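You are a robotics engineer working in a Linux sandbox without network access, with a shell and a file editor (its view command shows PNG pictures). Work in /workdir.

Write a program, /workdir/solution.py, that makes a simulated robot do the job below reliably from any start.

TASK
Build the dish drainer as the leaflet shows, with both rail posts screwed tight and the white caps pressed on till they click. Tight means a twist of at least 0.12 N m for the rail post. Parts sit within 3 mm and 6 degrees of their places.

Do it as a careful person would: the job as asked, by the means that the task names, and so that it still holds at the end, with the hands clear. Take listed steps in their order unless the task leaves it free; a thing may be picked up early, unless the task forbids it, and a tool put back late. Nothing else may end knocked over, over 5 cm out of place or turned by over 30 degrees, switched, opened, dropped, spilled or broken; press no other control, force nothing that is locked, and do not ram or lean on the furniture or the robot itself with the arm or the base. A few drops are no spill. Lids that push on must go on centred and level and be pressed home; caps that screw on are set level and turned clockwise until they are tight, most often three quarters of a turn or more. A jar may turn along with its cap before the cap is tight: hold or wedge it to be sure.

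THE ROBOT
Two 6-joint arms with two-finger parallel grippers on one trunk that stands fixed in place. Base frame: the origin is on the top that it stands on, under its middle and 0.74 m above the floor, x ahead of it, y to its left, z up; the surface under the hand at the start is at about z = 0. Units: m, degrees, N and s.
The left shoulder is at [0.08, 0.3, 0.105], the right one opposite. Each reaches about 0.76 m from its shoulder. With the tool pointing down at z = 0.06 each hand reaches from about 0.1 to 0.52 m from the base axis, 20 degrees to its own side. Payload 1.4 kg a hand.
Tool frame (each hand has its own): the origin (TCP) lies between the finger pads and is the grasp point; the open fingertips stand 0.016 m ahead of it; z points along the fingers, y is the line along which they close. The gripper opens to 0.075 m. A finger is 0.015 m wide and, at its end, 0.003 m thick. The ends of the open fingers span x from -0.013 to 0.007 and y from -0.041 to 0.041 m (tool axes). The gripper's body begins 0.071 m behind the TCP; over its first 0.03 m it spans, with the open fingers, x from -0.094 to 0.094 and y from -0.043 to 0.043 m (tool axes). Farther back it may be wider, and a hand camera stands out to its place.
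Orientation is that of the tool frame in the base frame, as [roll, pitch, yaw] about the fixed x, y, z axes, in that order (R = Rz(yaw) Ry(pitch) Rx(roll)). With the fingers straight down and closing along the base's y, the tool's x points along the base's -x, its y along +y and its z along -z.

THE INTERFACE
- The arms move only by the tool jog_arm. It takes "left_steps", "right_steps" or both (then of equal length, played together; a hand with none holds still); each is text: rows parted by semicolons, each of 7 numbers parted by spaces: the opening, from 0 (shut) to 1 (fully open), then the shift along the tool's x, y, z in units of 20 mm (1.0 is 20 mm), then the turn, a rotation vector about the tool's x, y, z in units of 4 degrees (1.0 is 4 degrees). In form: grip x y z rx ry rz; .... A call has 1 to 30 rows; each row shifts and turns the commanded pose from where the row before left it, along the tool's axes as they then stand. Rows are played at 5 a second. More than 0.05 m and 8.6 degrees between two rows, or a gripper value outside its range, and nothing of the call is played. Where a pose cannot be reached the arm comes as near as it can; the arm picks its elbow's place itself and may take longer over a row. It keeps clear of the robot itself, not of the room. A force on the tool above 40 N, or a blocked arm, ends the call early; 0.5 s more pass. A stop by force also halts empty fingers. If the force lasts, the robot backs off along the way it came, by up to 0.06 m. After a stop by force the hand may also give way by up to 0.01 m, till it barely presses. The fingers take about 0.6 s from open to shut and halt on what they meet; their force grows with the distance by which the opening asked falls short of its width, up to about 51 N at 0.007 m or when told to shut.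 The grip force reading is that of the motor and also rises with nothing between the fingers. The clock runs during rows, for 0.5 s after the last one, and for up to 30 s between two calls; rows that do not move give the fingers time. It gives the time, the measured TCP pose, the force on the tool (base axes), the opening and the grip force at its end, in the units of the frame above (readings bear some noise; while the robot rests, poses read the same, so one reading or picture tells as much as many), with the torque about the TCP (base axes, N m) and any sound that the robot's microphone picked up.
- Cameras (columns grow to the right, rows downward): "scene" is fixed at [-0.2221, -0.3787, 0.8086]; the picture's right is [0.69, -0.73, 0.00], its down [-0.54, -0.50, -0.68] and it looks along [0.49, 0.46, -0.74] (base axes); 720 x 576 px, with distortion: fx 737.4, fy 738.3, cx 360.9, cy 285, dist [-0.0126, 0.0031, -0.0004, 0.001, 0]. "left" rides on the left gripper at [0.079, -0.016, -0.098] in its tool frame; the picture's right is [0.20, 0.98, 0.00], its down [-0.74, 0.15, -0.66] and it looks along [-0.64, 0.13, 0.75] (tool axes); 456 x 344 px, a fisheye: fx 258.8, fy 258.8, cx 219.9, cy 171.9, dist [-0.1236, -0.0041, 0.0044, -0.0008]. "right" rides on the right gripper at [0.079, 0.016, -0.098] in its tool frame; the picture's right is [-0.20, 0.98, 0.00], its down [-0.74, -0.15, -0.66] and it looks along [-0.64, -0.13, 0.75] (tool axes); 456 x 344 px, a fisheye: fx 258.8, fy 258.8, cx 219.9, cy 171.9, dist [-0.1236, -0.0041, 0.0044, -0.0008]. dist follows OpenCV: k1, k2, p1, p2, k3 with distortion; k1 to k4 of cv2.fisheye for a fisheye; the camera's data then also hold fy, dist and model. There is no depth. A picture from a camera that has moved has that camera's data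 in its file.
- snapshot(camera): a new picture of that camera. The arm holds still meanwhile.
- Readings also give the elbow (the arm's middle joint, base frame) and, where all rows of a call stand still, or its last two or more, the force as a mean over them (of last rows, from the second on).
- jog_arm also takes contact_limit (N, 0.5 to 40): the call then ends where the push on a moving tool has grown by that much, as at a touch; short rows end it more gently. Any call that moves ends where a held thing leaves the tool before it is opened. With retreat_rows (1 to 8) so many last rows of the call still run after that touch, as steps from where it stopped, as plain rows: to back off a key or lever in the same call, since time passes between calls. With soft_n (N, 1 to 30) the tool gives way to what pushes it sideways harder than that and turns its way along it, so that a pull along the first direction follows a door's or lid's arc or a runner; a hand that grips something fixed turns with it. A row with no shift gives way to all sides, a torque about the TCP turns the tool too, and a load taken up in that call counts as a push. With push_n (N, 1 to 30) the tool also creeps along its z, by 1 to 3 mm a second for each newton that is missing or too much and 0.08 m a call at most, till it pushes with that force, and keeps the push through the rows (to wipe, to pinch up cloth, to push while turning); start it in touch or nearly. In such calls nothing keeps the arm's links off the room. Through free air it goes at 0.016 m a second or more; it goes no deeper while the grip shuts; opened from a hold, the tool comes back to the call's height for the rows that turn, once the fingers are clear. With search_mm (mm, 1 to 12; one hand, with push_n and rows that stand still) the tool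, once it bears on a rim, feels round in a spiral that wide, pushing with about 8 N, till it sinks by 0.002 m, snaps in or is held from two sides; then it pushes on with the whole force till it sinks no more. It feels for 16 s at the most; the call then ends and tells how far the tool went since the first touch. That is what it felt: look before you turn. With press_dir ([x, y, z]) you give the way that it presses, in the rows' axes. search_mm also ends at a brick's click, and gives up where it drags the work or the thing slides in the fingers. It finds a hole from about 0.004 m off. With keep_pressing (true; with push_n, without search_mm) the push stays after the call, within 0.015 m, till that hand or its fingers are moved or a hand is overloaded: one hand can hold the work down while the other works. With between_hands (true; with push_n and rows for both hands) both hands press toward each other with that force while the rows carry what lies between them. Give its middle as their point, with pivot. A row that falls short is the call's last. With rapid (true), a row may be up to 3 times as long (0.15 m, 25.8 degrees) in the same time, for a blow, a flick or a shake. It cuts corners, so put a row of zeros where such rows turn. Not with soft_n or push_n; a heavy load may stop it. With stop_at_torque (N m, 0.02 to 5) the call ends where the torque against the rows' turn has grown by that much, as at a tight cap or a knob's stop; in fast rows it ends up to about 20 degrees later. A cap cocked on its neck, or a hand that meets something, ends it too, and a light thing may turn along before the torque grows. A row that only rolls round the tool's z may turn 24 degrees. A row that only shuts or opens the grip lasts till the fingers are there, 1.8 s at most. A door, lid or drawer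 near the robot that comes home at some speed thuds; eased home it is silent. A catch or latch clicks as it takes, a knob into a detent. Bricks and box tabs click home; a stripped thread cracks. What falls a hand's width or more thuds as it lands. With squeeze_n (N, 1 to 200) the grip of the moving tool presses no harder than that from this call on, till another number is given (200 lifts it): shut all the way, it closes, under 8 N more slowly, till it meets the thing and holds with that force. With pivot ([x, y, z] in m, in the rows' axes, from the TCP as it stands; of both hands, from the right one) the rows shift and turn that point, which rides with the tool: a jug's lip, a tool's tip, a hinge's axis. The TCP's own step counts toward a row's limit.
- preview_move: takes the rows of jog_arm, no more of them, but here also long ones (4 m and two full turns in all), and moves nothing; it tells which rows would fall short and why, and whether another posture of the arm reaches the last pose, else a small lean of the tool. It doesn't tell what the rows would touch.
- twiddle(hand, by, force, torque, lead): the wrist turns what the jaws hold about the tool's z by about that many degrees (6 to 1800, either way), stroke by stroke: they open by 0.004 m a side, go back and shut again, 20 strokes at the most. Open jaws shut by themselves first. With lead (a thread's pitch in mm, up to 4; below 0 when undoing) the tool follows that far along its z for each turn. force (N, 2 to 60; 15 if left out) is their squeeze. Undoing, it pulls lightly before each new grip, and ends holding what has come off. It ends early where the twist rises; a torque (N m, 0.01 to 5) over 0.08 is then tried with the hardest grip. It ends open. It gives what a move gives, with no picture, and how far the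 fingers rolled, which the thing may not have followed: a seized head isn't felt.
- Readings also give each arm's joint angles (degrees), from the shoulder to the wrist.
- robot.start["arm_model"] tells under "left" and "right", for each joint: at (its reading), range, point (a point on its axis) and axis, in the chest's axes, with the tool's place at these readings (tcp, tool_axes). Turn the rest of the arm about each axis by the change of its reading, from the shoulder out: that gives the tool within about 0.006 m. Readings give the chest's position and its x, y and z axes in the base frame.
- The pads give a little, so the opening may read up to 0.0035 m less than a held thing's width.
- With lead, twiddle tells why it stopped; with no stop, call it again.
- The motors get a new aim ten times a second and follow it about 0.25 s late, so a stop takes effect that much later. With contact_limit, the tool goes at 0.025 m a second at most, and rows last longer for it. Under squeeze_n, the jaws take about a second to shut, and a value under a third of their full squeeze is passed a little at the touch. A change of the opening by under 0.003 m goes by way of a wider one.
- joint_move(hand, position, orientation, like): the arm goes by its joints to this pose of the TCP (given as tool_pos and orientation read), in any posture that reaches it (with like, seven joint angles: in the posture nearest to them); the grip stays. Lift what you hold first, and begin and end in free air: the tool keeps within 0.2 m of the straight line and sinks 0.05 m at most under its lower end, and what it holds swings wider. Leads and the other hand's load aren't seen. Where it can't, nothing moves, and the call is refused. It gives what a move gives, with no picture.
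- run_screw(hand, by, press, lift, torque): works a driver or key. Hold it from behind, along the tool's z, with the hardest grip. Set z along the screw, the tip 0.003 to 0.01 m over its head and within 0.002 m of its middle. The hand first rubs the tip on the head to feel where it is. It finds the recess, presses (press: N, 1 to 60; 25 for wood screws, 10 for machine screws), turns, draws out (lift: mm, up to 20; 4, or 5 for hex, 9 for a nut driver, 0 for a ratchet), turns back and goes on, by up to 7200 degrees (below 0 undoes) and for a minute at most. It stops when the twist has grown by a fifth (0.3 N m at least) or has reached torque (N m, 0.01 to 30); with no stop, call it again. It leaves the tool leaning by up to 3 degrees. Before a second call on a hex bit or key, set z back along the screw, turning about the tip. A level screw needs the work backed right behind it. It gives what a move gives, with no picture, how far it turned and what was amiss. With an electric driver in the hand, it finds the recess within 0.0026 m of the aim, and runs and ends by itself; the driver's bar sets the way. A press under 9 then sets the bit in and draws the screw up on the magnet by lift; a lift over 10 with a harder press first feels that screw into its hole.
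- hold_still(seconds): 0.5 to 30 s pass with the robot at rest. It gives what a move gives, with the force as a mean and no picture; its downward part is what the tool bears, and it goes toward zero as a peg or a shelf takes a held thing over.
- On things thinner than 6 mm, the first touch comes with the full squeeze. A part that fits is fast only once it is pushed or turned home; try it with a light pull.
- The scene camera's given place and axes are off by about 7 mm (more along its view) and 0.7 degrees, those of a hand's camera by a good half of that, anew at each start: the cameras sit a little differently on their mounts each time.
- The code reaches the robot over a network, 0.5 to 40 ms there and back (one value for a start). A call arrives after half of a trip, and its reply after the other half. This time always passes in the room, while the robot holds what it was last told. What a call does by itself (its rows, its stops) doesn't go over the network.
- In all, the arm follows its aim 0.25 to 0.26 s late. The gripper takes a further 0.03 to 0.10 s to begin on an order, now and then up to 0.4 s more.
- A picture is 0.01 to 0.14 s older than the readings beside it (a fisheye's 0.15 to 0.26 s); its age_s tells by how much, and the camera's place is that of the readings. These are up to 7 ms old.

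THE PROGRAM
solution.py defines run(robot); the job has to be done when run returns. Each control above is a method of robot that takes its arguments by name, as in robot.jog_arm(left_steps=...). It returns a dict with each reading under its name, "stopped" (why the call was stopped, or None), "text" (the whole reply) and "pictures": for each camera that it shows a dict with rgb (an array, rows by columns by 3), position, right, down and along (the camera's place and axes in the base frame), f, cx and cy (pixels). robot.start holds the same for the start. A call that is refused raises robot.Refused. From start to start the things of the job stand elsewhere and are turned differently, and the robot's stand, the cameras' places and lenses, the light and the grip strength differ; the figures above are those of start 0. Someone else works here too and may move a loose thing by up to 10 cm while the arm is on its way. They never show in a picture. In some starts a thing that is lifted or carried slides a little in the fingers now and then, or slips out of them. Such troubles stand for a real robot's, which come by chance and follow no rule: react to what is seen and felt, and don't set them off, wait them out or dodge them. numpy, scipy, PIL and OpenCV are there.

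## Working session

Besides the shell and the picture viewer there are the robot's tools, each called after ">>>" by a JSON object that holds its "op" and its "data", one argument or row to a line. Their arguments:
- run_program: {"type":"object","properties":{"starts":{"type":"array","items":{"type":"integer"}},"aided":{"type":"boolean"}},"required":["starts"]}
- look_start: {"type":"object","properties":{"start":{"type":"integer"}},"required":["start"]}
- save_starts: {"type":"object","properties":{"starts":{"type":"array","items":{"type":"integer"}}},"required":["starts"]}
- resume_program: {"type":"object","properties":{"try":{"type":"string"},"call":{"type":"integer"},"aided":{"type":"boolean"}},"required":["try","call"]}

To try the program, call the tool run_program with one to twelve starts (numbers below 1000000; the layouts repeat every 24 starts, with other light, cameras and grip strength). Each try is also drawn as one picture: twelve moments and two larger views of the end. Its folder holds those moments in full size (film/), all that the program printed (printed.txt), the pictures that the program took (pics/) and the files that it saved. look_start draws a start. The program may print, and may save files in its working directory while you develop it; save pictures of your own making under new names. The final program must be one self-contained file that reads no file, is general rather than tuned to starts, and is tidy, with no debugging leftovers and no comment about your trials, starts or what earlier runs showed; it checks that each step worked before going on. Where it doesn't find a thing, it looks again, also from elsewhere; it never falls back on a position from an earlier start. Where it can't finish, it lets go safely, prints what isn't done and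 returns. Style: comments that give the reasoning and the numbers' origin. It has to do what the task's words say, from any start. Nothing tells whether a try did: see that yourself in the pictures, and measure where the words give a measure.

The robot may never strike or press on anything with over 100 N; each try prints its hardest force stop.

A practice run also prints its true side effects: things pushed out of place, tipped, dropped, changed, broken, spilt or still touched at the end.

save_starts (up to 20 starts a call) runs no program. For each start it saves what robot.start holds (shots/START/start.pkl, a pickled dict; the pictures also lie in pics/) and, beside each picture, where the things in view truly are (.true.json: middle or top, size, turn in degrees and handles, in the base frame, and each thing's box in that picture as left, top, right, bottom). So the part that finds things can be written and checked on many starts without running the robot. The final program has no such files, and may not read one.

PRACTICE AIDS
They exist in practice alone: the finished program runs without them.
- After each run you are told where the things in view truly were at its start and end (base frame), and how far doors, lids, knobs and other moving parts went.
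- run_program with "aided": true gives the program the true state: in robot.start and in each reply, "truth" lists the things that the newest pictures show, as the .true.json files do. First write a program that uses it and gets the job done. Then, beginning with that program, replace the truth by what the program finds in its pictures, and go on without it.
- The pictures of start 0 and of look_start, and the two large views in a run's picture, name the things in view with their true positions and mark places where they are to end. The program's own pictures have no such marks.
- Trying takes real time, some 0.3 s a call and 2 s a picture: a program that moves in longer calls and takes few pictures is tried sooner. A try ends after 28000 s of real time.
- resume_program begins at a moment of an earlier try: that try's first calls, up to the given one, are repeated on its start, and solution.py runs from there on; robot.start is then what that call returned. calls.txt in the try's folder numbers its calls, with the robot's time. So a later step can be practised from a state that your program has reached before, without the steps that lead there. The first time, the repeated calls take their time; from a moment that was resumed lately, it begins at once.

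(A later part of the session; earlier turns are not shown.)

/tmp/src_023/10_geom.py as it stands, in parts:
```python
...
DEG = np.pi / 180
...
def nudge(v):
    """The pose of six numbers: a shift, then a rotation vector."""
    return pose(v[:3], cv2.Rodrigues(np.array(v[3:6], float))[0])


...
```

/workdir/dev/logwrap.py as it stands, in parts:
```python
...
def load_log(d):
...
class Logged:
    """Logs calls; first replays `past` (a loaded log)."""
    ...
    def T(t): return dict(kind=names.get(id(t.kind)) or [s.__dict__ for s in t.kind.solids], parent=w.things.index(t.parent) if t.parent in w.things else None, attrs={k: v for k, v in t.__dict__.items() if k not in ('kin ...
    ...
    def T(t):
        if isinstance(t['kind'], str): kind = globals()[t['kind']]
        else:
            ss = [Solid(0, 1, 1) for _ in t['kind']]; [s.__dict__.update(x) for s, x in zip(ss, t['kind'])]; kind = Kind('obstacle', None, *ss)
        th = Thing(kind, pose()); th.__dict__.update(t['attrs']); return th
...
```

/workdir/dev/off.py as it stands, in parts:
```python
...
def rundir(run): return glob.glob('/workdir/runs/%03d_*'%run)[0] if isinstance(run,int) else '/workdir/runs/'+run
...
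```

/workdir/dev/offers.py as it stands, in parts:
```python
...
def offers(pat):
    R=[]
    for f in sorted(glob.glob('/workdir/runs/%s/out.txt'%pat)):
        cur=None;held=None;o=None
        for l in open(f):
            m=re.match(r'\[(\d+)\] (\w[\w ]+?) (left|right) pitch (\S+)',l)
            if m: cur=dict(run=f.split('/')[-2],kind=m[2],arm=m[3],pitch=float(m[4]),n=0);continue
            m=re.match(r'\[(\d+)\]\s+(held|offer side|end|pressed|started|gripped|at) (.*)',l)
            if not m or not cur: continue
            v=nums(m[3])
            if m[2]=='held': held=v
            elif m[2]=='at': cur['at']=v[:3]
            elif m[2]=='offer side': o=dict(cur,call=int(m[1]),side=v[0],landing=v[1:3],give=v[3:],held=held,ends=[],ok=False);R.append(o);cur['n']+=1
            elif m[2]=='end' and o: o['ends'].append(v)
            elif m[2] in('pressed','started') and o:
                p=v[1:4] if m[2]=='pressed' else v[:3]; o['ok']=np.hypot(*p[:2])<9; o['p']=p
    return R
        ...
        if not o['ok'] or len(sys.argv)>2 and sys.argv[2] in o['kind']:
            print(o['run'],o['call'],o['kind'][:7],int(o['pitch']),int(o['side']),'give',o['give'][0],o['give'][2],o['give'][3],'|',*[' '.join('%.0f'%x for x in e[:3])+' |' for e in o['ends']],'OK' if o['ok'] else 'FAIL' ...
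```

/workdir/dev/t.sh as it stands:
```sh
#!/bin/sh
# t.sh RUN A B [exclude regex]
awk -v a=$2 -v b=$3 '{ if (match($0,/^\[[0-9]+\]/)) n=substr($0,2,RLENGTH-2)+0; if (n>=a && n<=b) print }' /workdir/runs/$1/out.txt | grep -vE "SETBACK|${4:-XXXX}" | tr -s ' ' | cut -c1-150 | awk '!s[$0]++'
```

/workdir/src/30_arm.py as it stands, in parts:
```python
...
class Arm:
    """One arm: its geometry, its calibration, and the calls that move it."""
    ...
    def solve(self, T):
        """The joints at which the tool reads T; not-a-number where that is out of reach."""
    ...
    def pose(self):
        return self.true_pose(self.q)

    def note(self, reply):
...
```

```bash
cd /workdir; sed -i "s/(held|offer side|end|pressed|started|gripped|at)/(held|offer side|end|pressed|started|gripped|at)/; s/o\['give'\]\[3\],'|'/o['give'][3],'L',int(o['give'][-1]),'|'/" dev/offers.py; python3 dev/offers.py '024_*'; cat > dev/sb.sh <<'E'
#!/bin/sh
# setbacks per run
for d in /workdir/runs/$1; do echo "== $(basename $d)"; awk '{ if (match($0,/^\[[0-9]+\]/)) n=substr($0,2,RLENGTH-2)+0; if ($0 ~ /^Setback|slipped|GAVE UP|No .* is to be|Error|END miss/) { sub(/^\[[0-9]+\] /,""); sub(/^Setback: (the )?/,""); $0=substr($0,1,70); if ($0==p) printf ",%d", n; else printf "\n %s %d", $0, n; p=$0 } } END {print ""}' $d/out.txt | grep -v '^$' | head -${2:-14}; done
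E
chmod +x dev/sb.sh; dev/sb.sh '024_*'
```

```text
cap push 1 1
cap pull 9 18
cutlery cup push 1 1
cutlery cup pull 3 5
glass peg push 1 2
glass peg pull 12 15
plate peg push 1 1
plate peg pull 48 59
rail post push 2 2
rail post pull 8 11
024_start0 153 rail po 50 -1 give -5.27 8.07 5.38 L 108 | -6 2 -0 | 5 -0 -1 | 2 -1 -4 | FAIL
024_start0 356 plate p 18 -1 give -4.95 5.02 9.3 L 54 | -4 1 -3 | 7 1 -8 | 12 0 -11 | FAIL
024_start0 425 plate p 34 -1 give -6.06 6.95 7.1 L 48 | -5 3 1 | 5 0 0 | 4 1 -1 | FAIL
024_start0 588 plate p 26 -1 give -3.54 4.06 6.07 L 48 | -6 1 1 | -1 -0 -0 | -3 2 -1 | FAIL
024_start0 628 plate p 42 -1 give -5.82 7.31 5.57 L 52 | -5 2 -0 | 4 3 -1 | 3 4 -4 | FAIL
024_start0 774 glass p 26 -1 give -6.0 5.15 10.99 L 86 | -2 0 -1 | 4 -0 -1 | 5 1 -3 | FAIL
024_start0 830 cap 26 1 give -1.01 3.19 6.96 L 8 | FAIL
024_start17 117 rail po 26 -1 give -6.36 6.93 10.66 L 91 | -4 0 0 | 1 -1 0 | 7 -1 -2 | FAIL
024_start17 319 plate p 42 -1 give -5.64 5.9 6.64 L 52 | -6 -1 -1 | 2 -0 -1 | -1 1 -3 | FAIL
024_start17 558 glass p 26 -1 give -5.35 5.8 9.5 L 86 | -5 0 -1 | 5 0 -0 | 8 3 -3 | FAIL
024_start22 530 cap 26 1 give -0.78 2.72 7.12 L 9 | FAIL
024_start22 559 cap 26 1 give -0.77 2.97 7.07 L 10 | FAIL
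024_start23 121 cutlery 42 -1 give -2.83 3.09 5.53 L 73 | -4 -1 -1 | -0 -0 -1 | -4 -1 -5 | FAIL
024_start23 354 plate p 18 1 give -0.32 1.9 11.67 L 82 | -2 -1 -0 | 10 4 -1 | FAIL
024_start23 527 glass p 42 1 give 1.95 2.34 8.16 L 83 | 10 6 7 | 14 3 6 | FAIL
024_start23 590 glass p 18 1 give -0.17 1.72 14.56 L 112 | -3 -1 -4 | 30 2 -9 | 11 -3 -16 | FAIL
024_start23 690 cap -30 -1 give -1.66 2.64 3.58 L 10 | -4 2 -5 | 18 -0 -15 | 6 4 -27 | FAIL
024_start23 777 cap 26 1 give -0.89 1.8 7.45 L 10 | -2 0 -5 | 25 -0 -13 | 11 0 -25 | FAIL
024_start23 865 cap 34 1 give -1.73 2.28 6.72 L 11 | -2 -1 -4 | 27 -5 -11 | 10 -6 -23 | FAIL
024_start23 947 cap 26 1 give -0.71 1.82 6.41 L 10 | -2 1 -3 | 22 -1 -9 | 8 2 -21 | FAIL
024_start3 346 plate p 2 1 give -1.16 1.91 7.96 L 60 | -3 0 -1 | 13 -3 -5 | 12 -4 -6 | FAIL
024_start3 518 cap 42 1 give -2.8 4.67 6.02 L 9 | -4 0 6 | 10 -0 5 | 9 1 4 | FAIL
024_start9 259 rail po 42 -1 give -7.49 8.62 8.34 L 96 | -5 -0 -0 | 6 1 -2 | 6 1 -3 | FAIL
024_start9 346 cutlery 18 -1 give -4.13 4.46 11.28 L 77 | -3 -1 -2 | 8 2 -10 | 10 2 -17 | FAIL
024_start9 369 plate p 18 -1 give -4.75 4.41 9.37 L 51 | -3 -0 -1 | 1 1 -1 | 3 1 -3 | FAIL
024_start9 532 plate p 42 -1 give -5.86 7.13 5.82 L 54 | -4 0 0 | 3 2 1 | 2 2 -2 | FAIL
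024_start9 597 plate p 42 -1 give -4.1 5.33 4.28 L 52 | -4 2 1 | 4 1 1 | 3 3 -2 | FAIL
024_start9 717 plate p 10 1 give -0.98 1.59 6.94 L 53 | -4 -1 1 | 2 0 1 | -0 -1 -1 | FAIL
024_start9 814 cap 42 1 give -2.72 5.13 6.26 L 9 | FAIL
== 024_start0
 rail post does not go into its place. 141,216
 rail post does not show where it was. 220
 no grasp brings the rail post to its place. 241
 GAVE UP rail post 241
 no grasp brings the rail post to its place. 242,242,242,242
 GAVE UP rail post 242
 plate peg is not seen to sit in its place. 300,332,378
 plate peg is not between the fingers. 398
 GAVE UP plate peg 398
 plate peg does not show where it was. 725
 no grasp brings the plate peg to its place. 735,735,735
 GAVE UP plate peg 735
 glass peg cannot be placed as it is held. 803,814
 no grasp brings the glass peg to its place. 814,814
== 024_start17
 rail post does not show where it was. 51
 rail post cannot be placed as it is held. 122
 plate peg is not seen to sit in its place. 297
 plate peg does not go into its place. 389
== 024_start22
 plate peg is not seen to sit in its place. 339
 glass peg does not show where it was. 425
 left hand cannot reach there. 530,559
== 024_start23
 cutlery cup is not seen to sit in its place. 148
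 cutlery cup is not between the fingers. 181,218
 GAVE UP cutlery cup 218
 no grasp brings the plate peg to its place. 443,443,443,443
 GAVE UP plate peg 443
 no grasp brings the plate peg to its place. 445,445,445,445
 GAVE UP plate peg 445
 base does not show where it was. 481
 glass peg cannot be placed as it is held. 547
 glass peg is not seen to sit in its place. 610
 GAVE UP glass peg 610
 cap does not go into its place. 762,850,932,1019
 GAVE UP cap 1019
== 024_start3
 cap has not clicked. 483
 cap does not show where it was. 493
 cap does not go into its place. 576
 GAVE UP cap 576
 cap does not show where it was. 581
 cap is not between the fingers. 597
 right hand cannot reach there. 621,621
 GAVE UP cap 621
== 024_start9
 holder of the posts does not show where it was. 155
 rail post does not go into its place. 247
 there is no free way for the left hand. 325,325,325
 GAVE UP rail post 325
 plate peg does not show where it was. 483
 left arm was held up (out of reach). 693
 right hand cannot reach there. 814
 there is no free way for the right hand. 815,816,816
 GAVE UP cap 816
 cap does not show where it was. 846
```

```bash
cd /workdir && cat > /tmp/a.py <<'E'
import re,glob,numpy as np,collections
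S=[]
for f in glob.glob('/workdir/runs/024_*/out.txt'):
    for l in open(f):
        m=re.match(r'\[(\d+)\]\s+settle (\d) (.*)',l)
        if m:
            v=[float(x) for x in re.findall(r'-?\d+\.?\d*(?:e[-+]\d+)?',m[3])]
            if m[2]=='0': S.append([])
            S[-1].append(v)
print(collections.Counter(len(s) for s in S))
np.set_printoptions(precision=2,suppress=True)
for k in range(5):
    a=np.array([s[k] for s in S if len(s)>k]);print(k,len(a),np.percentile(np.hypot(a[:,0],a[:,1]),[50,90]),np.percentile(abs(a[:,2]),[50,90]),'q',np.percentile(abs(a[:,3:]),75,axis=0))
E
python3 /tmp/a.py; dev/t.sh 024_start0 46 142 "settle [0-3]|sight hold"
```

```text
Counter({5: 199, 3: 45, 2: 34, 4: 33, 1: 20})
0 331 [1.47 3.71] [0.93 2.98] q [0.29 0.4  0.46 0.53 0.24 0.27]
1 311 [1.11 2.5 ] [1.16 2.97] q [0.17 0.21 0.4  0.36 0.16 0.17]
2 277 [1.04 2.19] [0.95 2.58] q [0.12 0.18 0.3  0.26 0.15 0.15]
3 232 [1.05 2.44] [0.89 2.66] q [0.17 0.2  0.22 0.26 0.15 0.21]
4 199 [1.18 2.85] [0.79 2.92] q [0.17 0.2  0.21 0.31 0.16 0.23]
[47] leaflet [0.49 0.1 0. ] 0.88 0.76
[47] guess holder of the plate pegs 0.45 0.74 [337.64 370.45 11. ] [0. 0. 1.]
[47] holder [337.67 370.44] 8.46 [0.8 0.9 0.86 0.91 0.81 0.91 0.9 0.93 0.97 0.97]
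[47] holder [337.67 370.44] -171.54 [0.97 0.97 0.93 0.9 0.91 0.81 0.91 0.86 0.9 0.8 ]
[47] guess holder of the posts 0.52 0.74 [ 379.84 -173.38 10.98] [ 0. -0. 1.]
[47] holder [ 379.88 -173.42] 160.98 [0.44 0.24 0.43 0.36 0.32]
[47] holder [ 379.84 -173.39] -19.03 [0.9 0.83 0.98 0.95 0.96]
[47] guess cloth rail 0.80 0.95 [240.79 110.85 8.04] [-0. 0. 1.]
[47] guess cutlery cup 0.50 0.77 [ 44.48 -93.75 50. ] [-0. -0. 1.]
[47] guess cap 0.28 0.99 [163.45 57.58 8.98] [-0. 0. 1.]
[47] guess cap 0.28 0.91 [110.26 6.76 8.98] [-0. -0. 1.]
[47] guess cap 0.27 0.98 [ 213.42 -113.84 8.97] [-0. -0. 1.]
[49] rail post left pitch 42.00 cost 6.63 [ 338.64 -185.63 79.5 ] to [450.38 216.1 85.5 ] t 94.10
[51] sight rail post 0.85 [ 336.16 -183.78 79.4 ] [-2.53 1.81] [0.09 0.03]
[56] settle 4 [ 0.52 0.86 -0.25] [ 0.08 0.03 -0.09 0.23 0.08 0.16]
[58] at [ 1.68 0.41 -0.57] tips 99.45 [ 1.3 -1.2 2.8]
[59] gripped 20.90 50.90
[62] base unseen 1 1
[62] held 0.83 [0.81 1.83 0.94] [-0. 0.32 0.08]
[62] offer side -1 (-3.5, 0) give [-6.92 2.75 8.6 ] [ 7.78 11.19] lever 108.48
[67] settle 4 [-1.58 -0.65 -1.79] [-0.19 0.05 0.13 0.14 0.08 0.13]
[69] end [-5.97 0.04 -0.49] [12.39 -0.07] [ 0.6 -0.06 4.7 ]
[70] end [ 6. 0.35 -6.33] [11.21 0.06] [-6.75 -0.08 1.3 ]
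[71] end [ 4.07 -3.51 -9.03] [-0.08 0.46] [ 5.67 -0.61 8.2 ]
[72] started [-5.06 3.99 4.02] [-5.8 -0.5 4.8]
[75] wiggled [1.89 3.94 0.82] [-4.59 4.5 5.04]
[78] base unseen 1 1
[78] held 0.82 [ 3.81 -1.52 -0.81] [-0. -0.38 -0.19]
[78] offer side -1 (-6, 0) give [-6.8 2.77 8.58] [ 7.62 10.89] lever 104.66
[83] settle 4 [-0.01 0.64 0.25] [ 0.1 -0.07 0.01 0.02 -0.08 -0.14]
[85] end [-12.03 2.4 2.55] [13.4 -0.39] [-1.1 0.02 3.6 ]
[86] end [ 4.71 -0.86 1.27] [11.81 0.32] [-3.23 0.85 4.5 ]
[87] end [-1.54 -2.06 1.02] [1.29 0.05] [ 3.88 -1.32 9.6 ]
[90] base unseen 4 4
[90] held 0.66 [ 1.02 -2.32 0.22] [0. 0.12 0.12]
[90] offer side -1 (-4, 1.5) give [-6.68 2.69 8.25] [ 7.64 10.84] lever 103.68
[95] settle 4 [-1.06 0.15 -0.5 ] [-0.06 -0.09 0.09 0.14 0.04 -0.01]
[97] end [-9.91 4.81 3.36] [13.46 -0.63] [1.13 0.18 4.2 ]
[98] end [ 6.68 -0.39 2.53] [11.72 0.3 ] [-4.29 1.26 5.1 ]
[99] end [-0.76 -1.34 1.89] [0.96 0.47] [ 2.45 -0.56 11.1 ]
[102] base unseen 4 4
[102] held 0.71 [ 1.15 -8.92 -0.17] [-0.01 -0.12 6. ]
[102] offer side -1 (-4, -1.5) give [-6.53 2.66 7.9 ] [ 7.68 10.49] lever 102.20
[107] settle 4 [-0.66 1.08 -0.51] [ 0. 0.03 -0.08 0.28 0.2 0.03]
[109] end [-9.04 2.5 3.49] [13.33 -0.53] [0.53 0.25 2.4 ]
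[110] end [ 5.98 -2.87 1.8 ] [11.86 0.59] [-5.27 1.47 3.5 ]
[111] end [-1.52 -3.67 2.69] [1.47 0.04] [ 3.49 -1.18 8.8 ]
[114] base unseen 0 0
[114] held 0.86 [-6.12 4.15 1.01] [-0. 0.32 -1.32]
[114] offer side -1 (-1, 0) give [-6.82 2.97 9.3 ] [ 6.63 11.12] lever 108.28
[119] settle 4 [ 0.97 -1.47 0.72] [-0.15 0.07 -0.03 -0.26 0.07 0.09]
[121] end [-3.68 2.85 -0.6 ] [12.68 -0.36] [-0.26 0.43 3.2 ]
[122] end [ 6.33 -1.92 -1.74] [11.62 0.35] [-3.65 1.6 3.9 ]
[123] end [-1.99 -2.32 -3.13] [1.02 0.28] [ 3.91 -0.12 9.4 ]
[126] base unseen 0 0
[126] held 0.90 [-0.8 -8.64 0.82] [0.01 0.22 4.56]
[126] offer side -1 (-9, 0) give [-6.74 2.91 8.81] [ 7.04 10.85] lever 108.66
[131] settle 4 [ 0.1 -0.47 -1.08] [ 0. 0.19 0.01 -0.1 -0.13 -0.07]
[133] end [-10.36 0.73 -1.47] [12.25 -0.16] [ 0.93 -0.7 3.4 ]
[134] end [ 5.58 0.66 -2.76] [11.68 0.02] [-4.67 0.5 3.2 ]
[135] end [-2.09 -0.94 -3.85] [1.19 0.08] [ 3.47 -1.38 8.9 ]
[139] held 0.90 [-0.41 -5.84 0.84] [0.01 0.25 3.02]
Setback: the rail post does not go into its place.
[142] rail post left pitch 50.00 cost 7.25 [ 404.81 -208.45 79.46] to [450.38 216.1 85.5 ] t 261.40
```

```bash
cd /workdir && sed -n 83,100p dev/off.py; cat > /tmp/a.py <<'E'
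exec(open('/workdir/dev/off.py').read())
import re
def hist(run):
    log=load_log(rundir(run));r0=Logged(None,log);arms={s:Arm(r0,s) for s in('left','right')};T={};H={}
    for i,(n,kw,r) in enumerate(log):
        if isinstance(r,str) or i==0: continue
        if n=='joint_move': T[kw['hand']]=pose(kw['position'],Rotation.from_euler('xyz',kw['orientation'],degrees=True).as_matrix());arms[kw['hand']].note(r)
        if n=='jog_arm':
            s='left' if 'left_steps' in kw else 'right';a=arms[s];q0=a.q
            if s not in T: a.note(r);continue
            A=[a.solve(T[s])]
            for row_ in kw[s+'_steps'].split(';'):
                v=np.array(row_.split(),float);T[s]=T[s]@nudge(np.r_[v[1:4]*.02,v[4:]*4*DEG]);A.append(a.solve(T[s]))
            a.note(r);H[i]=dict(side=s,aims=np.array(A)/DEG,q0=q0/DEG,q=a.q/DEG)
    return H
if __name__=='__main__':
  H=hist('024_start0')
  for a,b in((63,69),(91,97),(103,109)):
    for i in range(a,b+1): h=H[i];print(i,'daim',h['aims'][-1]-h['aims'][0],'dq',h['q']-h['q0'],'aim-q',h['aims'][-1]-h['q'])
    print()
E
cp /tmp/a.py dev/hist.py; python3 /tmp/a.py | tr -s ' '
```

```text
def aim_history(run):
    """per jog call: (call, side, aims rows (joint), q after, q before, reply, kw)"""
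    log=load_log(rundir(run));robot=Logged(None,log);A={h:Arm(robot,h) for h in('left','right')};T={h:a.read.copy() for h,a in A.items()};out=[]
    for i,(n,kw,r) in enumerate(log):
        if isinstance(r,str) or i==0 or n=='snapshot': continue
        if n=='joint_move': T[kw['hand']]=pose(kw['position'],Rotation.from_euler('xyz',kw['orientation'],degrees=True).as_matrix())
        for h,a in A.items():
            q0=a.q;a.note(r)
            if h+'_steps' in kw:
                Ts=[T[h]]
                for row in kw[h+'_steps'].split(';'):
                    v=np.array(row.split(),float);Ts.append(Ts[-1]@nudge(np.r_[v[1:4]*.02,v[4:]*4*DEG]))
                T[h]=a.read.copy() if r['stopped'] else Ts[-1];out.append((i,a,a.solve(np.array(Ts)),a.q.copy(),q0,r,kw))
    return out,log
63 daim [-0.11 1.6 2.83 -2.84 -1.49 0.24] dq [ 0.06 0.01 2.36 -2.37 -0.24 0.25] aim-q [ 0.32 0.78 0.74 -1.2 -0.57 0.53]
64 daim [-0. 0.11 -1.94 1.84 0. -0. ] dq [-0. 0.16 -0.14 0.11 0.07 0.06] aim-q [ 0.32 0.73 -1.06 0.53 -0.63 0.47]
65 daim [-0. 0. 0. 0.34 -0. -0.99] dq [-0.08 0.09 -0.03 0.39 -0.09 -0.02] aim-q [ 0.4 0.65 -1.04 0.48 -0.54 -0.5 ]
66 daim [ 0.08 -1.65 0. 0. 0. -0.07] dq [ 0.12 -0.09 -0.07 0.36 -0.14 -0.09] aim-q [ 0.36 -0.91 -0.96 0.12 -0.41 -0.48]
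67 daim [ 0. 0. 1.72 -1.98 1.23 -0. ] dq [ 0.15 -0.09 -0.01 -0.56 0.1 -0.11] aim-q [ 0.22 -0.82 0.77 -1.3 0.72 -0.37]
68 daim [-0.66 -0. 0.13 1.64 0.08 0.95] dq [-0.45 -0.13 0.57 -0.04 0.15 0.15] aim-q [ 0.01 -0.69 0.33 0.38 0.66 0.43]
69 daim [ 0.56 1.78 1.28 -3.27 -0.05 -0.01] dq [ 0.22 0.44 0.66 -1.59 0.32 0.18] aim-q [ 0.34 0.65 0.95 -1.29 0.29 0.24]

91 daim [ 1.03 2.35 2.2 -3.16 -2. 1.08] dq [ 0.41 0.93 2.16 -3.4 -0.43 0.2 ] aim-q [ 0.37 0.63 0.61 -0.87 -0.62 0.53]
92 daim [ 0. 0. -1.93 1.84 -0. 0. ] dq [ 0.08 0.02 -0.04 -0.03 -0.16 -0.06] aim-q [ 0.3 0.61 -1.27 1. -0.46 0.59]
93 daim [-0. -1.57 -0.2 0.79 1.23 -0. ] dq [ 0.1 -0.16 -0.22 0.53 0.14 0.12] aim-q [ 0.2 -0.8 -1.26 1.26 0.63 0.47]
94 daim [-0.58 1.4 -0. 0.26 -0. -0.99] dq [-0.37 0.08 0.04 0.05 0.15 0. ] aim-q [-0.01 0.51 -1.3 1.47 0.48 -0.53]
95 daim [ 0.51 -0. -0. 0.21 -1.1 -0.09] dq [ 0.31 0.1 -0.11 0.07 -0.2 -0.08] aim-q [ 0.19 0.42 -1.19 1.6 -0.41 -0.53]
96 daim [-0.51 -1.4 1.91 0.14 0. 0. ] dq [-0.12 -0.55 0.39 0.03 -0.1 -0.21] aim-q [-0.2 -0.43 0.34 1.72 -0.32 -0.33]
97 daim [ 0.04 1.84 1.39 -4.67 1.25 1.1 ] dq [-0.14 0.33 1.11 -2.87 0.41 0.26] aim-q [-0.02 1.08 0.62 -0.09 0.52 0.51]

103 daim [ -1.69 -1.06 9.26 -12.37 3.19 -1.38] dq [ -1.64 -2.64 9.14 -12.43 3.09 -1.32] aim-q [-0.06 0.68 0.43 -0.74 0.55 -0.52]
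104 daim [ 0.58 -0. -1.95 1.91 -1.23 0. ] dq [ 0.23 -0. -0.02 0.02 -0.02 -0.02] aim-q [ 0.29 0.68 -1.49 1.15 -0.65 -0.51]
105 daim [ 0. -0. -0.4 0.96 -0.2 -0. ] dq [ 0.07 0.05 -0.56 1.07 -0.15 -0.01] aim-q [ 0.22 0.63 -1.34 1.04 -0.7 -0.5 ]
106 daim [-0. 0. 2.14 -2.66 0. 0. ] dq [ 0.01 -0.08 0.13 -0.16 0.02 -0.06] aim-q [ 0.21 0.71 0.66 -1.46 -0.72 -0.44]
107 daim [ 0. 0. -0. 0. -0.07 0.99] dq [-0.04 0.03 0.1 -0.23 -0.27 0.07] aim-q [ 0.26 0.68 0.56 -1.23 -0.53 0.48]
108 daim [-0. 0. -1.73 1.7 1.36 0. ] dq [ 0.1 0.02 -0.13 0.16 0.18 0.07] aim-q [ 0.15 0.66 -1.04 0.32 0.65 0.42]
109 daim [-0.6 0.38 3.07 -3.42 0.03 -0.02] dq [-0.59 0.22 1.18 -2.68 0.65 0.19] aim-q [ 0.15 0.82 0.86 -0.42 0.04 0.21]
```

```bash
cd /workdir && wc -l src/*.py && ls runs | tail -20
```

```text
    96 src/10_geom.py
   152 src/20_view.py
   302 src/30_arm.py
   154 src/40_base.py
   186 src/50_parts.py
   188 src/60_world.py
   199 src/70_find.py
   214 src/75_survey.py
   218 src/80_plan.py
   264 src/85_fit.py
   104 src/90_job.py
  2077 total
020_start9
021_start0
021_start1
022_start19
022_start3
022_start8
023_start0
023_start11
023_start17
023_start22
023_start23
023_start3
023_start8
023_start9
024_start0
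024_start17
024_start22
024_start23
024_start3
024_start9
```

```bash
cd /workdir && cat src/30_arm.py
```

```text
# ---------------------------------------------------------------- the arms
# Joints here: azimuth, shoulder, elbow, wrist pitch, side tilt (0 when straight), roll.

DOWN = pose(turn=np.diag([-1.0, 1.0, -1.0]))
MAX_OPENING = 75 * MM
LINK_RADIUS, LINK_BALLS = 45 * MM, 9
PARKED = np.array([0, -25, 75, 80, 0, 0]) * DEG     # the hand high over its own side of the table
# Each joint is a spring toward its aim (N m per radian). Friction holds it back by a fixed angle and by a share of its
# load, as if a force acted at the hand's middle; a little of the hand's weight is not carried; damping holds a joint
# back by a share of what it covers in a row. All of this comes from comparing aims with readings.
STIFFNESS = np.array([80, 80, 80, 10, 10, 10.0])
FRICTION = np.array([0.32, 0.0, 0.05, 0.45, 0.62, 0.55]) * DEG
LOAD_FRICTION, SAG = np.array([0, 4.1, 4.1, 1.0, 1.0, 0]), 0.45      # N
HAND_MIDDLE = np.array([-0.04, 0, -0.11])
LAG = np.array([0.3, 0.3, 0.3, 0.75, 0.75, 0.75])
# One finger's edges in mm (tool x, distance from its pad's face, tool z), fitted to hand camera pictures:
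# down the sloping far side, round the tip, and up the outside of the straight near side.
FINGER = np.array([(-56.4, 2.6, -43.8), (-17.2, -0.1, -0.9), (-4.2, -0.2, 13.8), (5.2, 0.0, 14.2),
                   (7.0, 2.1, 14.7), (7.1, 7.1, -13.5), (7.1, 21.6, -48.5), (4.1, 25.8, -52.2)]) * MM
FINGER_SAMPLES = (8, 5, 2, 1, 6, 8, 3)
# What makes the true hand differ from the one that is read, with the likely size of each: joint zeros,
# sag of four joints under gravity, link lengths, the foot's place and lean, the hand's place and lean.
ERROR_SPREAD = np.r_[np.array([1, 1.5, 1.5, 2.5, 2.5, 2.5]) * DEG, [1.0 * DEG] * 4, [2 * MM] * 3,
                     [6 * MM] * 3, [0.7 * DEG] * 2, [1 * MM] * 3, [0.25 * DEG] * 2]


def tool_pose(position, azimuth, pitch):
    """The hand pointing down, then pitched so that its fingers point toward the azimuth; the jaws stay level."""
    return pose(position) @ spin(2, azimuth) @ spin(1, -np.asarray(pitch)) @ DOWN


def finger_outline(opening):
    points, tangents, outward = [], [], []
    for side in (1, -1):
        corners = (FINGER + [0, opening / 2, 0]) * [1, side, 1]
        middle = np.array([-4 * MM, side * (opening / 2 + 4 * MM), -15 * MM])
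        for a, b, count in zip(corners, corners[1:], FINGER_SAMPLES):
            points.append(np.linspace(a, b, count + 2)[1:-1])
            tangents.append(np.tile(unit(b - a), (count, 1)))
            outward.append(unit(points[-1] - middle))
    return np.concatenate(points), np.concatenate(tangents), np.concatenate(outward)


def finger_balls():
    """Balls (x, distance from the pad's face, z, radius) that cover one finger, a wedge that thickens upward."""
    levels = [(13, -6, 2.5), (6, -11, 2.5), (-2, -18, 2.7), (-10, -25, 3.3), (-19, -33, 4.7), (-30, -44, 7),
              (-43, -56, 10), (-58, -94, 13)]
    return np.array([(x, r, z, r) for z, far, r in levels
                     for x in np.linspace(far + r, 7 - r, int((7 - far - 2 * r) / max(1.8 * r, 8.5)) + 2)]) * MM


FINGER_BALLS = finger_balls()
# The rest of the hand in mm, measured in pictures of it: body, motor, cable box and the camera's stalk.
HAND_BALLS = np.array([(x, y, -74, 17) for x in (-79, -55, -32, -8) for y in (-28, 0, 28)]
                      + [(-44, 0, z, 34) for z in (-110, -145, -180)] + [(-84, 0, -98, 18)]
                      + [(x, 0, -120, 12) for x in (0, 20, 40, 60)]) * MM


def row(step, opening):
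    numbers = np.r_[min(opening / MAX_OPENING, 1), step[:3, 3] / 0.02, turn_of(step) / (4 * DEG)]
    return " ".join(f"{number:.5f}" for number in numbers)


class Setback(Exception):
    """A step did not work out; the caller may look again and retry."""


class Arm:
    """One arm: its geometry, its calibration, and the calls that move it."""

    def __init__(self, robot, side):
        self.robot, self.side = robot, side
        model = robot.start["arm_model"][side]
        points = np.array(model["point"]) + robot.start["chest position"]
        at, ranges = np.array(model["at"]) * DEG, np.array(model["range"]) * DEG
        self.foot = np.r_[points[0, :2], 0.0]
        self.shoulder = shift(norm((points[1] - points[0])[:2]), 0, points[1, 2])
        upper, fore = points[3] - points[1], points[4] - points[3]
        tilt_axis = np.array(model["axis"][5])
        wrist = points[5] + tilt_axis * (tilt_axis @ (points[4] - points[5]))
        self.lengths = np.array([norm(upper), norm(fore), norm(wrist - points[4])])
        self.elbow_bend = np.arccos(unit(fore)[2]) - at[1] - at[3]
        self.reach = pose(np.array(model["tool_axes"]) @ (model["tcp"] - wrist + robot.start["chest position"]))
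        self.limits = np.array([np.sort(ranges[0] * model["axis"][0][2]), ranges[1], ranges[3], ranges[4],
                                ranges[5] - np.pi / 2, ranges[6]])
        # Rows are poses, so keep off the straight elbow and the sideways wrist, where poses leave joints open.
        self.limits[2, 0], self.limits[4] = 12 * DEG - self.elbow_bend, (-70 * DEG, 70 * DEG)
        self.error = np.zeros(len(ERROR_SPREAD))
        self.held, self.anchored, self.strain, self.clicked = None, False, np.zeros(6), False
        self.note(robot.start)
        self.mount = inverse(self.read) @ View(robot.start["pictures"][side]).pose
        self.aim, self.opening = self.q.copy(), MAX_OPENING

    def frames(self, q, longer=np.zeros(3)):
        """Poses of the shoulder, elbow, wrist pitch joint, wrist centre and tool."""
        q, (upper, fore, hand) = np.moveaxis(np.asarray(q), -1, 0), self.lengths + longer
        shoulder = pose(self.foot) @ spin(2, q[0]) @ self.shoulder @ spin(1, q[1])
        elbow = shoulder @ shift(z=upper) @ spin(1, q[2] + self.elbow_bend)
        knuckle = elbow @ shift(z=fore) @ spin(1, q[3] - self.elbow_bend - np.pi)
        wrist = knuckle @ shift(z=-hand)
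        return shoulder, elbow, knuckle, wrist, wrist @ spin(0, q[4]) @ spin(2, q[5]) @ DOWN @ self.reach

    def solve(self, T):
        """The joints at which the tool reads T; not-a-number where that is out of reach."""
        W = T @ inverse(self.reach) @ DOWN
        centre = W[..., :3, 3] - self.foot
        azimuth = np.arctan2(centre[..., 1], centre[..., 0])
        R = spin(2, -azimuth) @ W
        lean = np.arctan2(R[..., 0, 2], R[..., 2, 2])
        tilt, roll = -np.arcsin(np.clip(R[..., 1, 2], -1, 1)), np.arctan2(R[..., 1, 0], R[..., 1, 1])
        upper, fore, hand = self.lengths
        out = norm(centre[..., :2]) + hand * np.sin(lean) - self.shoulder[0, 3]
        up = centre[..., 2] + hand * np.cos(lean) - self.shoulder[2, 3]
        cosine = (out ** 2 + up ** 2 - upper ** 2 - fore ** 2) / (2 * upper * fore)
        bend = np.arccos(np.where(np.abs(cosine) < 1, cosine, np.nan))
        shoulder = np.arctan2(out, up) - np.arctan2(fore * np.sin(bend), upper + fore * np.cos(bend))
        elbow = bend - self.elbow_bend
        return np.stack([azimuth, shoulder, elbow, wrap(lean + np.pi - shoulder - elbow), tilt, roll], -1)

    def true_pose(self, q, error=None):
        """Where the tool really is when the joints read q."""
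        e = self.error if error is None else error
        shoulder, elbow, knuckle, wrist, tool = self.frames(q)
        weight = apply(tool, HAND_MIDDLE)
        sag = np.zeros(np.shape(q))
        for joint, frame, axis, span in ((1, shoulder, 1, 0.3), (2, elbow, 1, 0.3), (3, knuckle, 1, 0.1),
                                         (4, wrist, 0, 0.06)):
            lever = np.cross(weight - frame[..., :3, 3], -EZ)
            sag[..., joint] = e[5 + joint] * (lever * frame[..., :3, axis]).sum(-1) / span
        stand = pose(self.foot) @ nudge(np.r_[e[13:18], 0]) @ pose(-self.foot)
        return stand @ self.frames(q + e[:6] + sag, e[10:13])[-1] @ nudge(np.r_[e[18:23], 0])

    def joints_for(self, T):
        """The joint readings that put the tool really at T."""
        wanted = T
        for _ in range(4):
            q = self.solve(wanted)
            wanted = wanted @ inverse(self.true_pose(q)) @ T
        return self.solve(wanted)

    def room(self, q):
        """The angle left to the nearest joint limit; very negative out of reach."""
        return np.nan_to_num(np.minimum(q - self.limits[:, 0], self.limits[:, 1] - q).min(-1), nan=-9.0)

    def balls(self, q, opening):
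        """Centres and radii of balls that cover the arm; those of the links come first."""
        shoulder, elbow, knuckle, wrist, _ = self.frames(q + self.error[:6])
        fingers = FINGER_BALLS + [0, opening / 2, 0, 0]
        camera = np.r_[apply(self.mount, -0.017 * EZ), 0.024]
        hand = np.r_[[camera], HAND_BALLS, fingers, fingers * [1, -1, 1, 1]]
        links = [apply(shoulder, np.outer([0.2], EZ)), apply(elbow, np.outer(np.linspace(0, self.lengths[1], 6), EZ)),
                 apply(wrist, np.outer([0.04, 0.075], EX))]
        return (np.concatenate(links + [apply(self.true_pose(q), hand[:, :3])], -2),
                np.r_[[LINK_RADIUS] * 7, 0.036, 0.036, hand[:, 3]])

    def rates(self, q, point):
        """How a point that rides with the tool shifts with each joint."""
        places = apply(self.frames(q + 1e-5 * np.eye(7, 6, -1))[-1], point)
        return (places[1:] - places[0]).T / 1e-5

    def give(self, point):
        """How far a point of the tool gives way for each newton on it, as a matrix in base axes."""
        rates = self.rates(self.q, point)
        return rates @ (rates / STIFFNESS).T

    @property
    def pose(self):
        return self.true_pose(self.q)

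    def note(self, reply):
        turn = Rotation.from_euler("xyz", reply[self.side + "_orientation"], degrees=True).as_matrix()
        self.read = pose(reply[self.side + "_tool_pos"], turn)
        self.q = self.solve(self.read)
        self.width = reply[self.side + "_gripper_width"]
        self.twist = reply[self.side + "_wrist_torque"][2]
        self.posture = reply[self.side + "_joint angles"]
        self.clicked |= "snap" in (reply.get("heard") or "")
        self.force, self.reply = np.array(reply[self.side + "_ft_force"]), reply  # trace
        return reply

    def grips(self, kind):
        """Whether the shut jaws stand as far apart as such a thing is wide; the pads give by about 1.5 mm."""
        return abs(self.width + 1.5 * MM - kind.width) < 3 * MM

    def rows(self, path, opening=None):
        """The jog rows that lead the aim through these joint angles, one row for each unless it is too long."""
        if opening is not None:
            self.opening = opening
        rows = []
        for q in path:
            step = inverse(self.frames(self.aim)[-1]) @ self.frames(q)[-1]
            count = int(max(norm(step[:3, 3]) / 0.04, norm(turn_of(step)) / (8 * DEG))) + 1
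            T = self.frames(np.linspace(self.aim, q, count + 1))[-1]
            rows += [row(step, self.opening) for step in inverse(T[:-1]) @ T[1:]]
            self.aim = np.array(q)
        return rows

    def allows(self, q, opening):
        """Asks the robot whether it would go to these joint angles, which it may refuse near its own body."""
        step = inverse(self.frames(self.aim)[-1]) @ self.frames(q)[-1]
        return "no clear posture" not in self.robot.preview_move(**{self.side + "_steps": row(step, opening)})["text"]

    def jog(self, rows, **options):
        for first in range(0, len(rows), 30):
            reply = self.note(self.robot.jog_arm(**{self.side + "_steps": ";".join(rows[first:first + 30])}, **options))
            if reply["stopped"] or "out of reach" in reply["text"]:
                self.aim, self.strain, self.anchored = self.q.copy(), np.zeros(6), False
                raise Setback(f"the {self.side} arm was held up ({reply['stopped'] or 'out of reach'})")

    def loads(self, q):
        """By what angles friction holds each joint back there, and by what angles weight bends it."""
        lever = self.rates(q, HAND_MIDDLE)[2] / STIFFNESS
        sag = SAG * lever
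        if self.held:
            sag += self.held.kind.weight * self.rates(q, apply(self.held.local, self.held.kind.middle))[2] / STIFFNESS
        return FRICTION + LOAD_FRICTION * np.abs(lever), sag

    def move(self, path, opening=None, still=0, forces=np.zeros(3), point=np.zeros(3), **options):
        """Leads the joints through a path, a row for each entry, while a point of the tool pushes with these forces.

        The aims run ahead of the path by the joints' friction and lag, and by what their springs need for the force.
        """
        if self.room(path).min() < -1 * DEG:
            raise Setback(f"the {self.side} hand cannot reach there")
        last, aims = self.q, []
        way = np.clip((self.aim - self.strain - self.q) / (self.loads(self.q)[0] + 1e-6), -1, 1)
        for q, following, force in zip(path, np.r_[path[1:], path[-1:]], np.broadcast_to(forces, (len(path), 3))):
            (friction, sag), moves = self.loads(q), np.abs(q - last) > 0.1 * DEG
            way, last = np.where(moves, np.sign(q - last), way), np.where(moves, q, last)
            self.strain = sag + force @ self.rates(q, point) / STIFFNESS
            aims.append(np.clip(q + way * friction + LAG * (following - q) + self.strain, *self.limits.T))
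        self.jog(self.rows(aims + aims[-1:] * still, opening), **options)

    def settle(self, path, point):
        """Follows a path through free air, then corrects by the readings till a point of the tool is where it should be.

        A joint that has to turn back gets less than its full friction added, so that it stops short rather than beyond.
        """
        self.move(path, still=1)
        q, friction = path[-1], self.loads(path[-1])[0]
        for count in range(5):
            miss = q - self.q
            trace('      settle', count, self.rates(q, point) @ miss * 1000, miss / DEG)
            if norm(self.rates(q, point) @ miss * [1, 1, 0.5]) < 0.6 * MM:
                break
            pull = np.maximum(np.sign(miss) * (self.aim - self.strain - self.q), 0.8 * friction)
            aim = np.where(np.abs(miss) > 0.06 * DEG, q + self.strain + np.sign(miss) * pull, self.aim)
            self.jog(self.rows([np.clip(aim, *self.limits.T)] * 2))

    def grip(self, opening, **options):
        """Sets the jaws. The springs are slackened first, or the hand would jump as it lets go."""
        self.strain = SAG * self.rates(self.q, HAND_MIDDLE)[2] / STIFFNESS
        self.jog(self.rows([self.q + self.strain]) + self.rows([self.aim] * 2, opening), **options)

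    def anchor(self, q):
        """Goes to joint angles by an absolute move; rows are relative, so only this makes the aim known."""
        T = self.frames(q)[-1]
        angles = Rotation.from_matrix(T[:3, :3]).as_euler("xyz", degrees=True)
        self.note(self.robot.joint_move(hand=self.side, position=T[:3, 3].tolist(), orientation=angles.tolist(),
                                        like=self.posture))
        self.aim, self.strain, self.anchored = np.array(q), np.zeros(6), True

    def view(self, picture, width):
        """A picture of this hand's camera with the calibrated pose, and with the gripper blanked out."""
        view = View(picture)
        view.arm, view.q, view.pose = self, self.q, self.mount
        for side in (1, -1):
            rim = (np.r_[FINGER, [(0.007, 0.028, -0.075), (-0.08, 0, -0.075)]] + [0, width / 2, 0]) * [1, side, 1]
            pad = np.array([(0.007, 0, 0.014), (0.007, 0, -0.075)]) + [0, side * width / 2, 0]
            for corners in (rim, np.r_[pad, rim[[8, 7, 6, 5, 4]]], np.r_[pad, rim[[9, 0, 1, 2]]]):
                edge = np.linspace(corners, np.roll(corners, -1, 0), 6, axis=1).reshape(-1, 3)
                polygon = [np.round(view.project(edge)).astype(np.int32)]
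                cv2.polylines(cv2.fillPoly(view.open, polygon, 0), polygon, True, 0, 5)
        body = view.project(np.linspace((0.007, -0.075, -0.059), (0.007, 0.075, -0.059), 20))
        cv2.fillPoly(view.open, [np.r_[body, body[[-1, 0]] + [0, 400]].astype(np.int32)], 0)
        view.pose = self.pose @ self.mount
        return view

    def look(self):
        reply = self.robot.snapshot(camera=self.side)
        self.clicked |= "snap" in (reply.get("heard") or "")
        return self.view(reply["pictures"][self.side], self.width)

    def find_mount(self, picture):
        """Finds how the camera really sits on the hand, from where the fingers show in its picture."""
        view = View(picture)
        view.pose = inverse(self.read) @ view.pose
        dark = -np.log(view.smooth.max(2) + 10)
        points, tangents, outward = finger_outline(self.width)

        def moved(x):
            return pose(view.eye) @ nudge(x) @ pose(-view.eye)

        shifts = grid(*[np.arange(-12, 12.1, 1.2) * MM] * 3)
        start = shifts[contrast(view, (points, tangents, outward), shifts, dark).argmax()]
        x, _, hits = fit_edges(view, lambda x: (apply(moved(x), points), tangents, outward),
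                               [4 * MM] * 3 + [0.25 * DEG] * 3, dark, (3, 2, 1.5), np.r_[start, 0, 0, 0])
        if hits.mean() > 0.7:
            self.mount = inverse(moved(x)) @ view.pose
        return hits.mean() > 0.7
```

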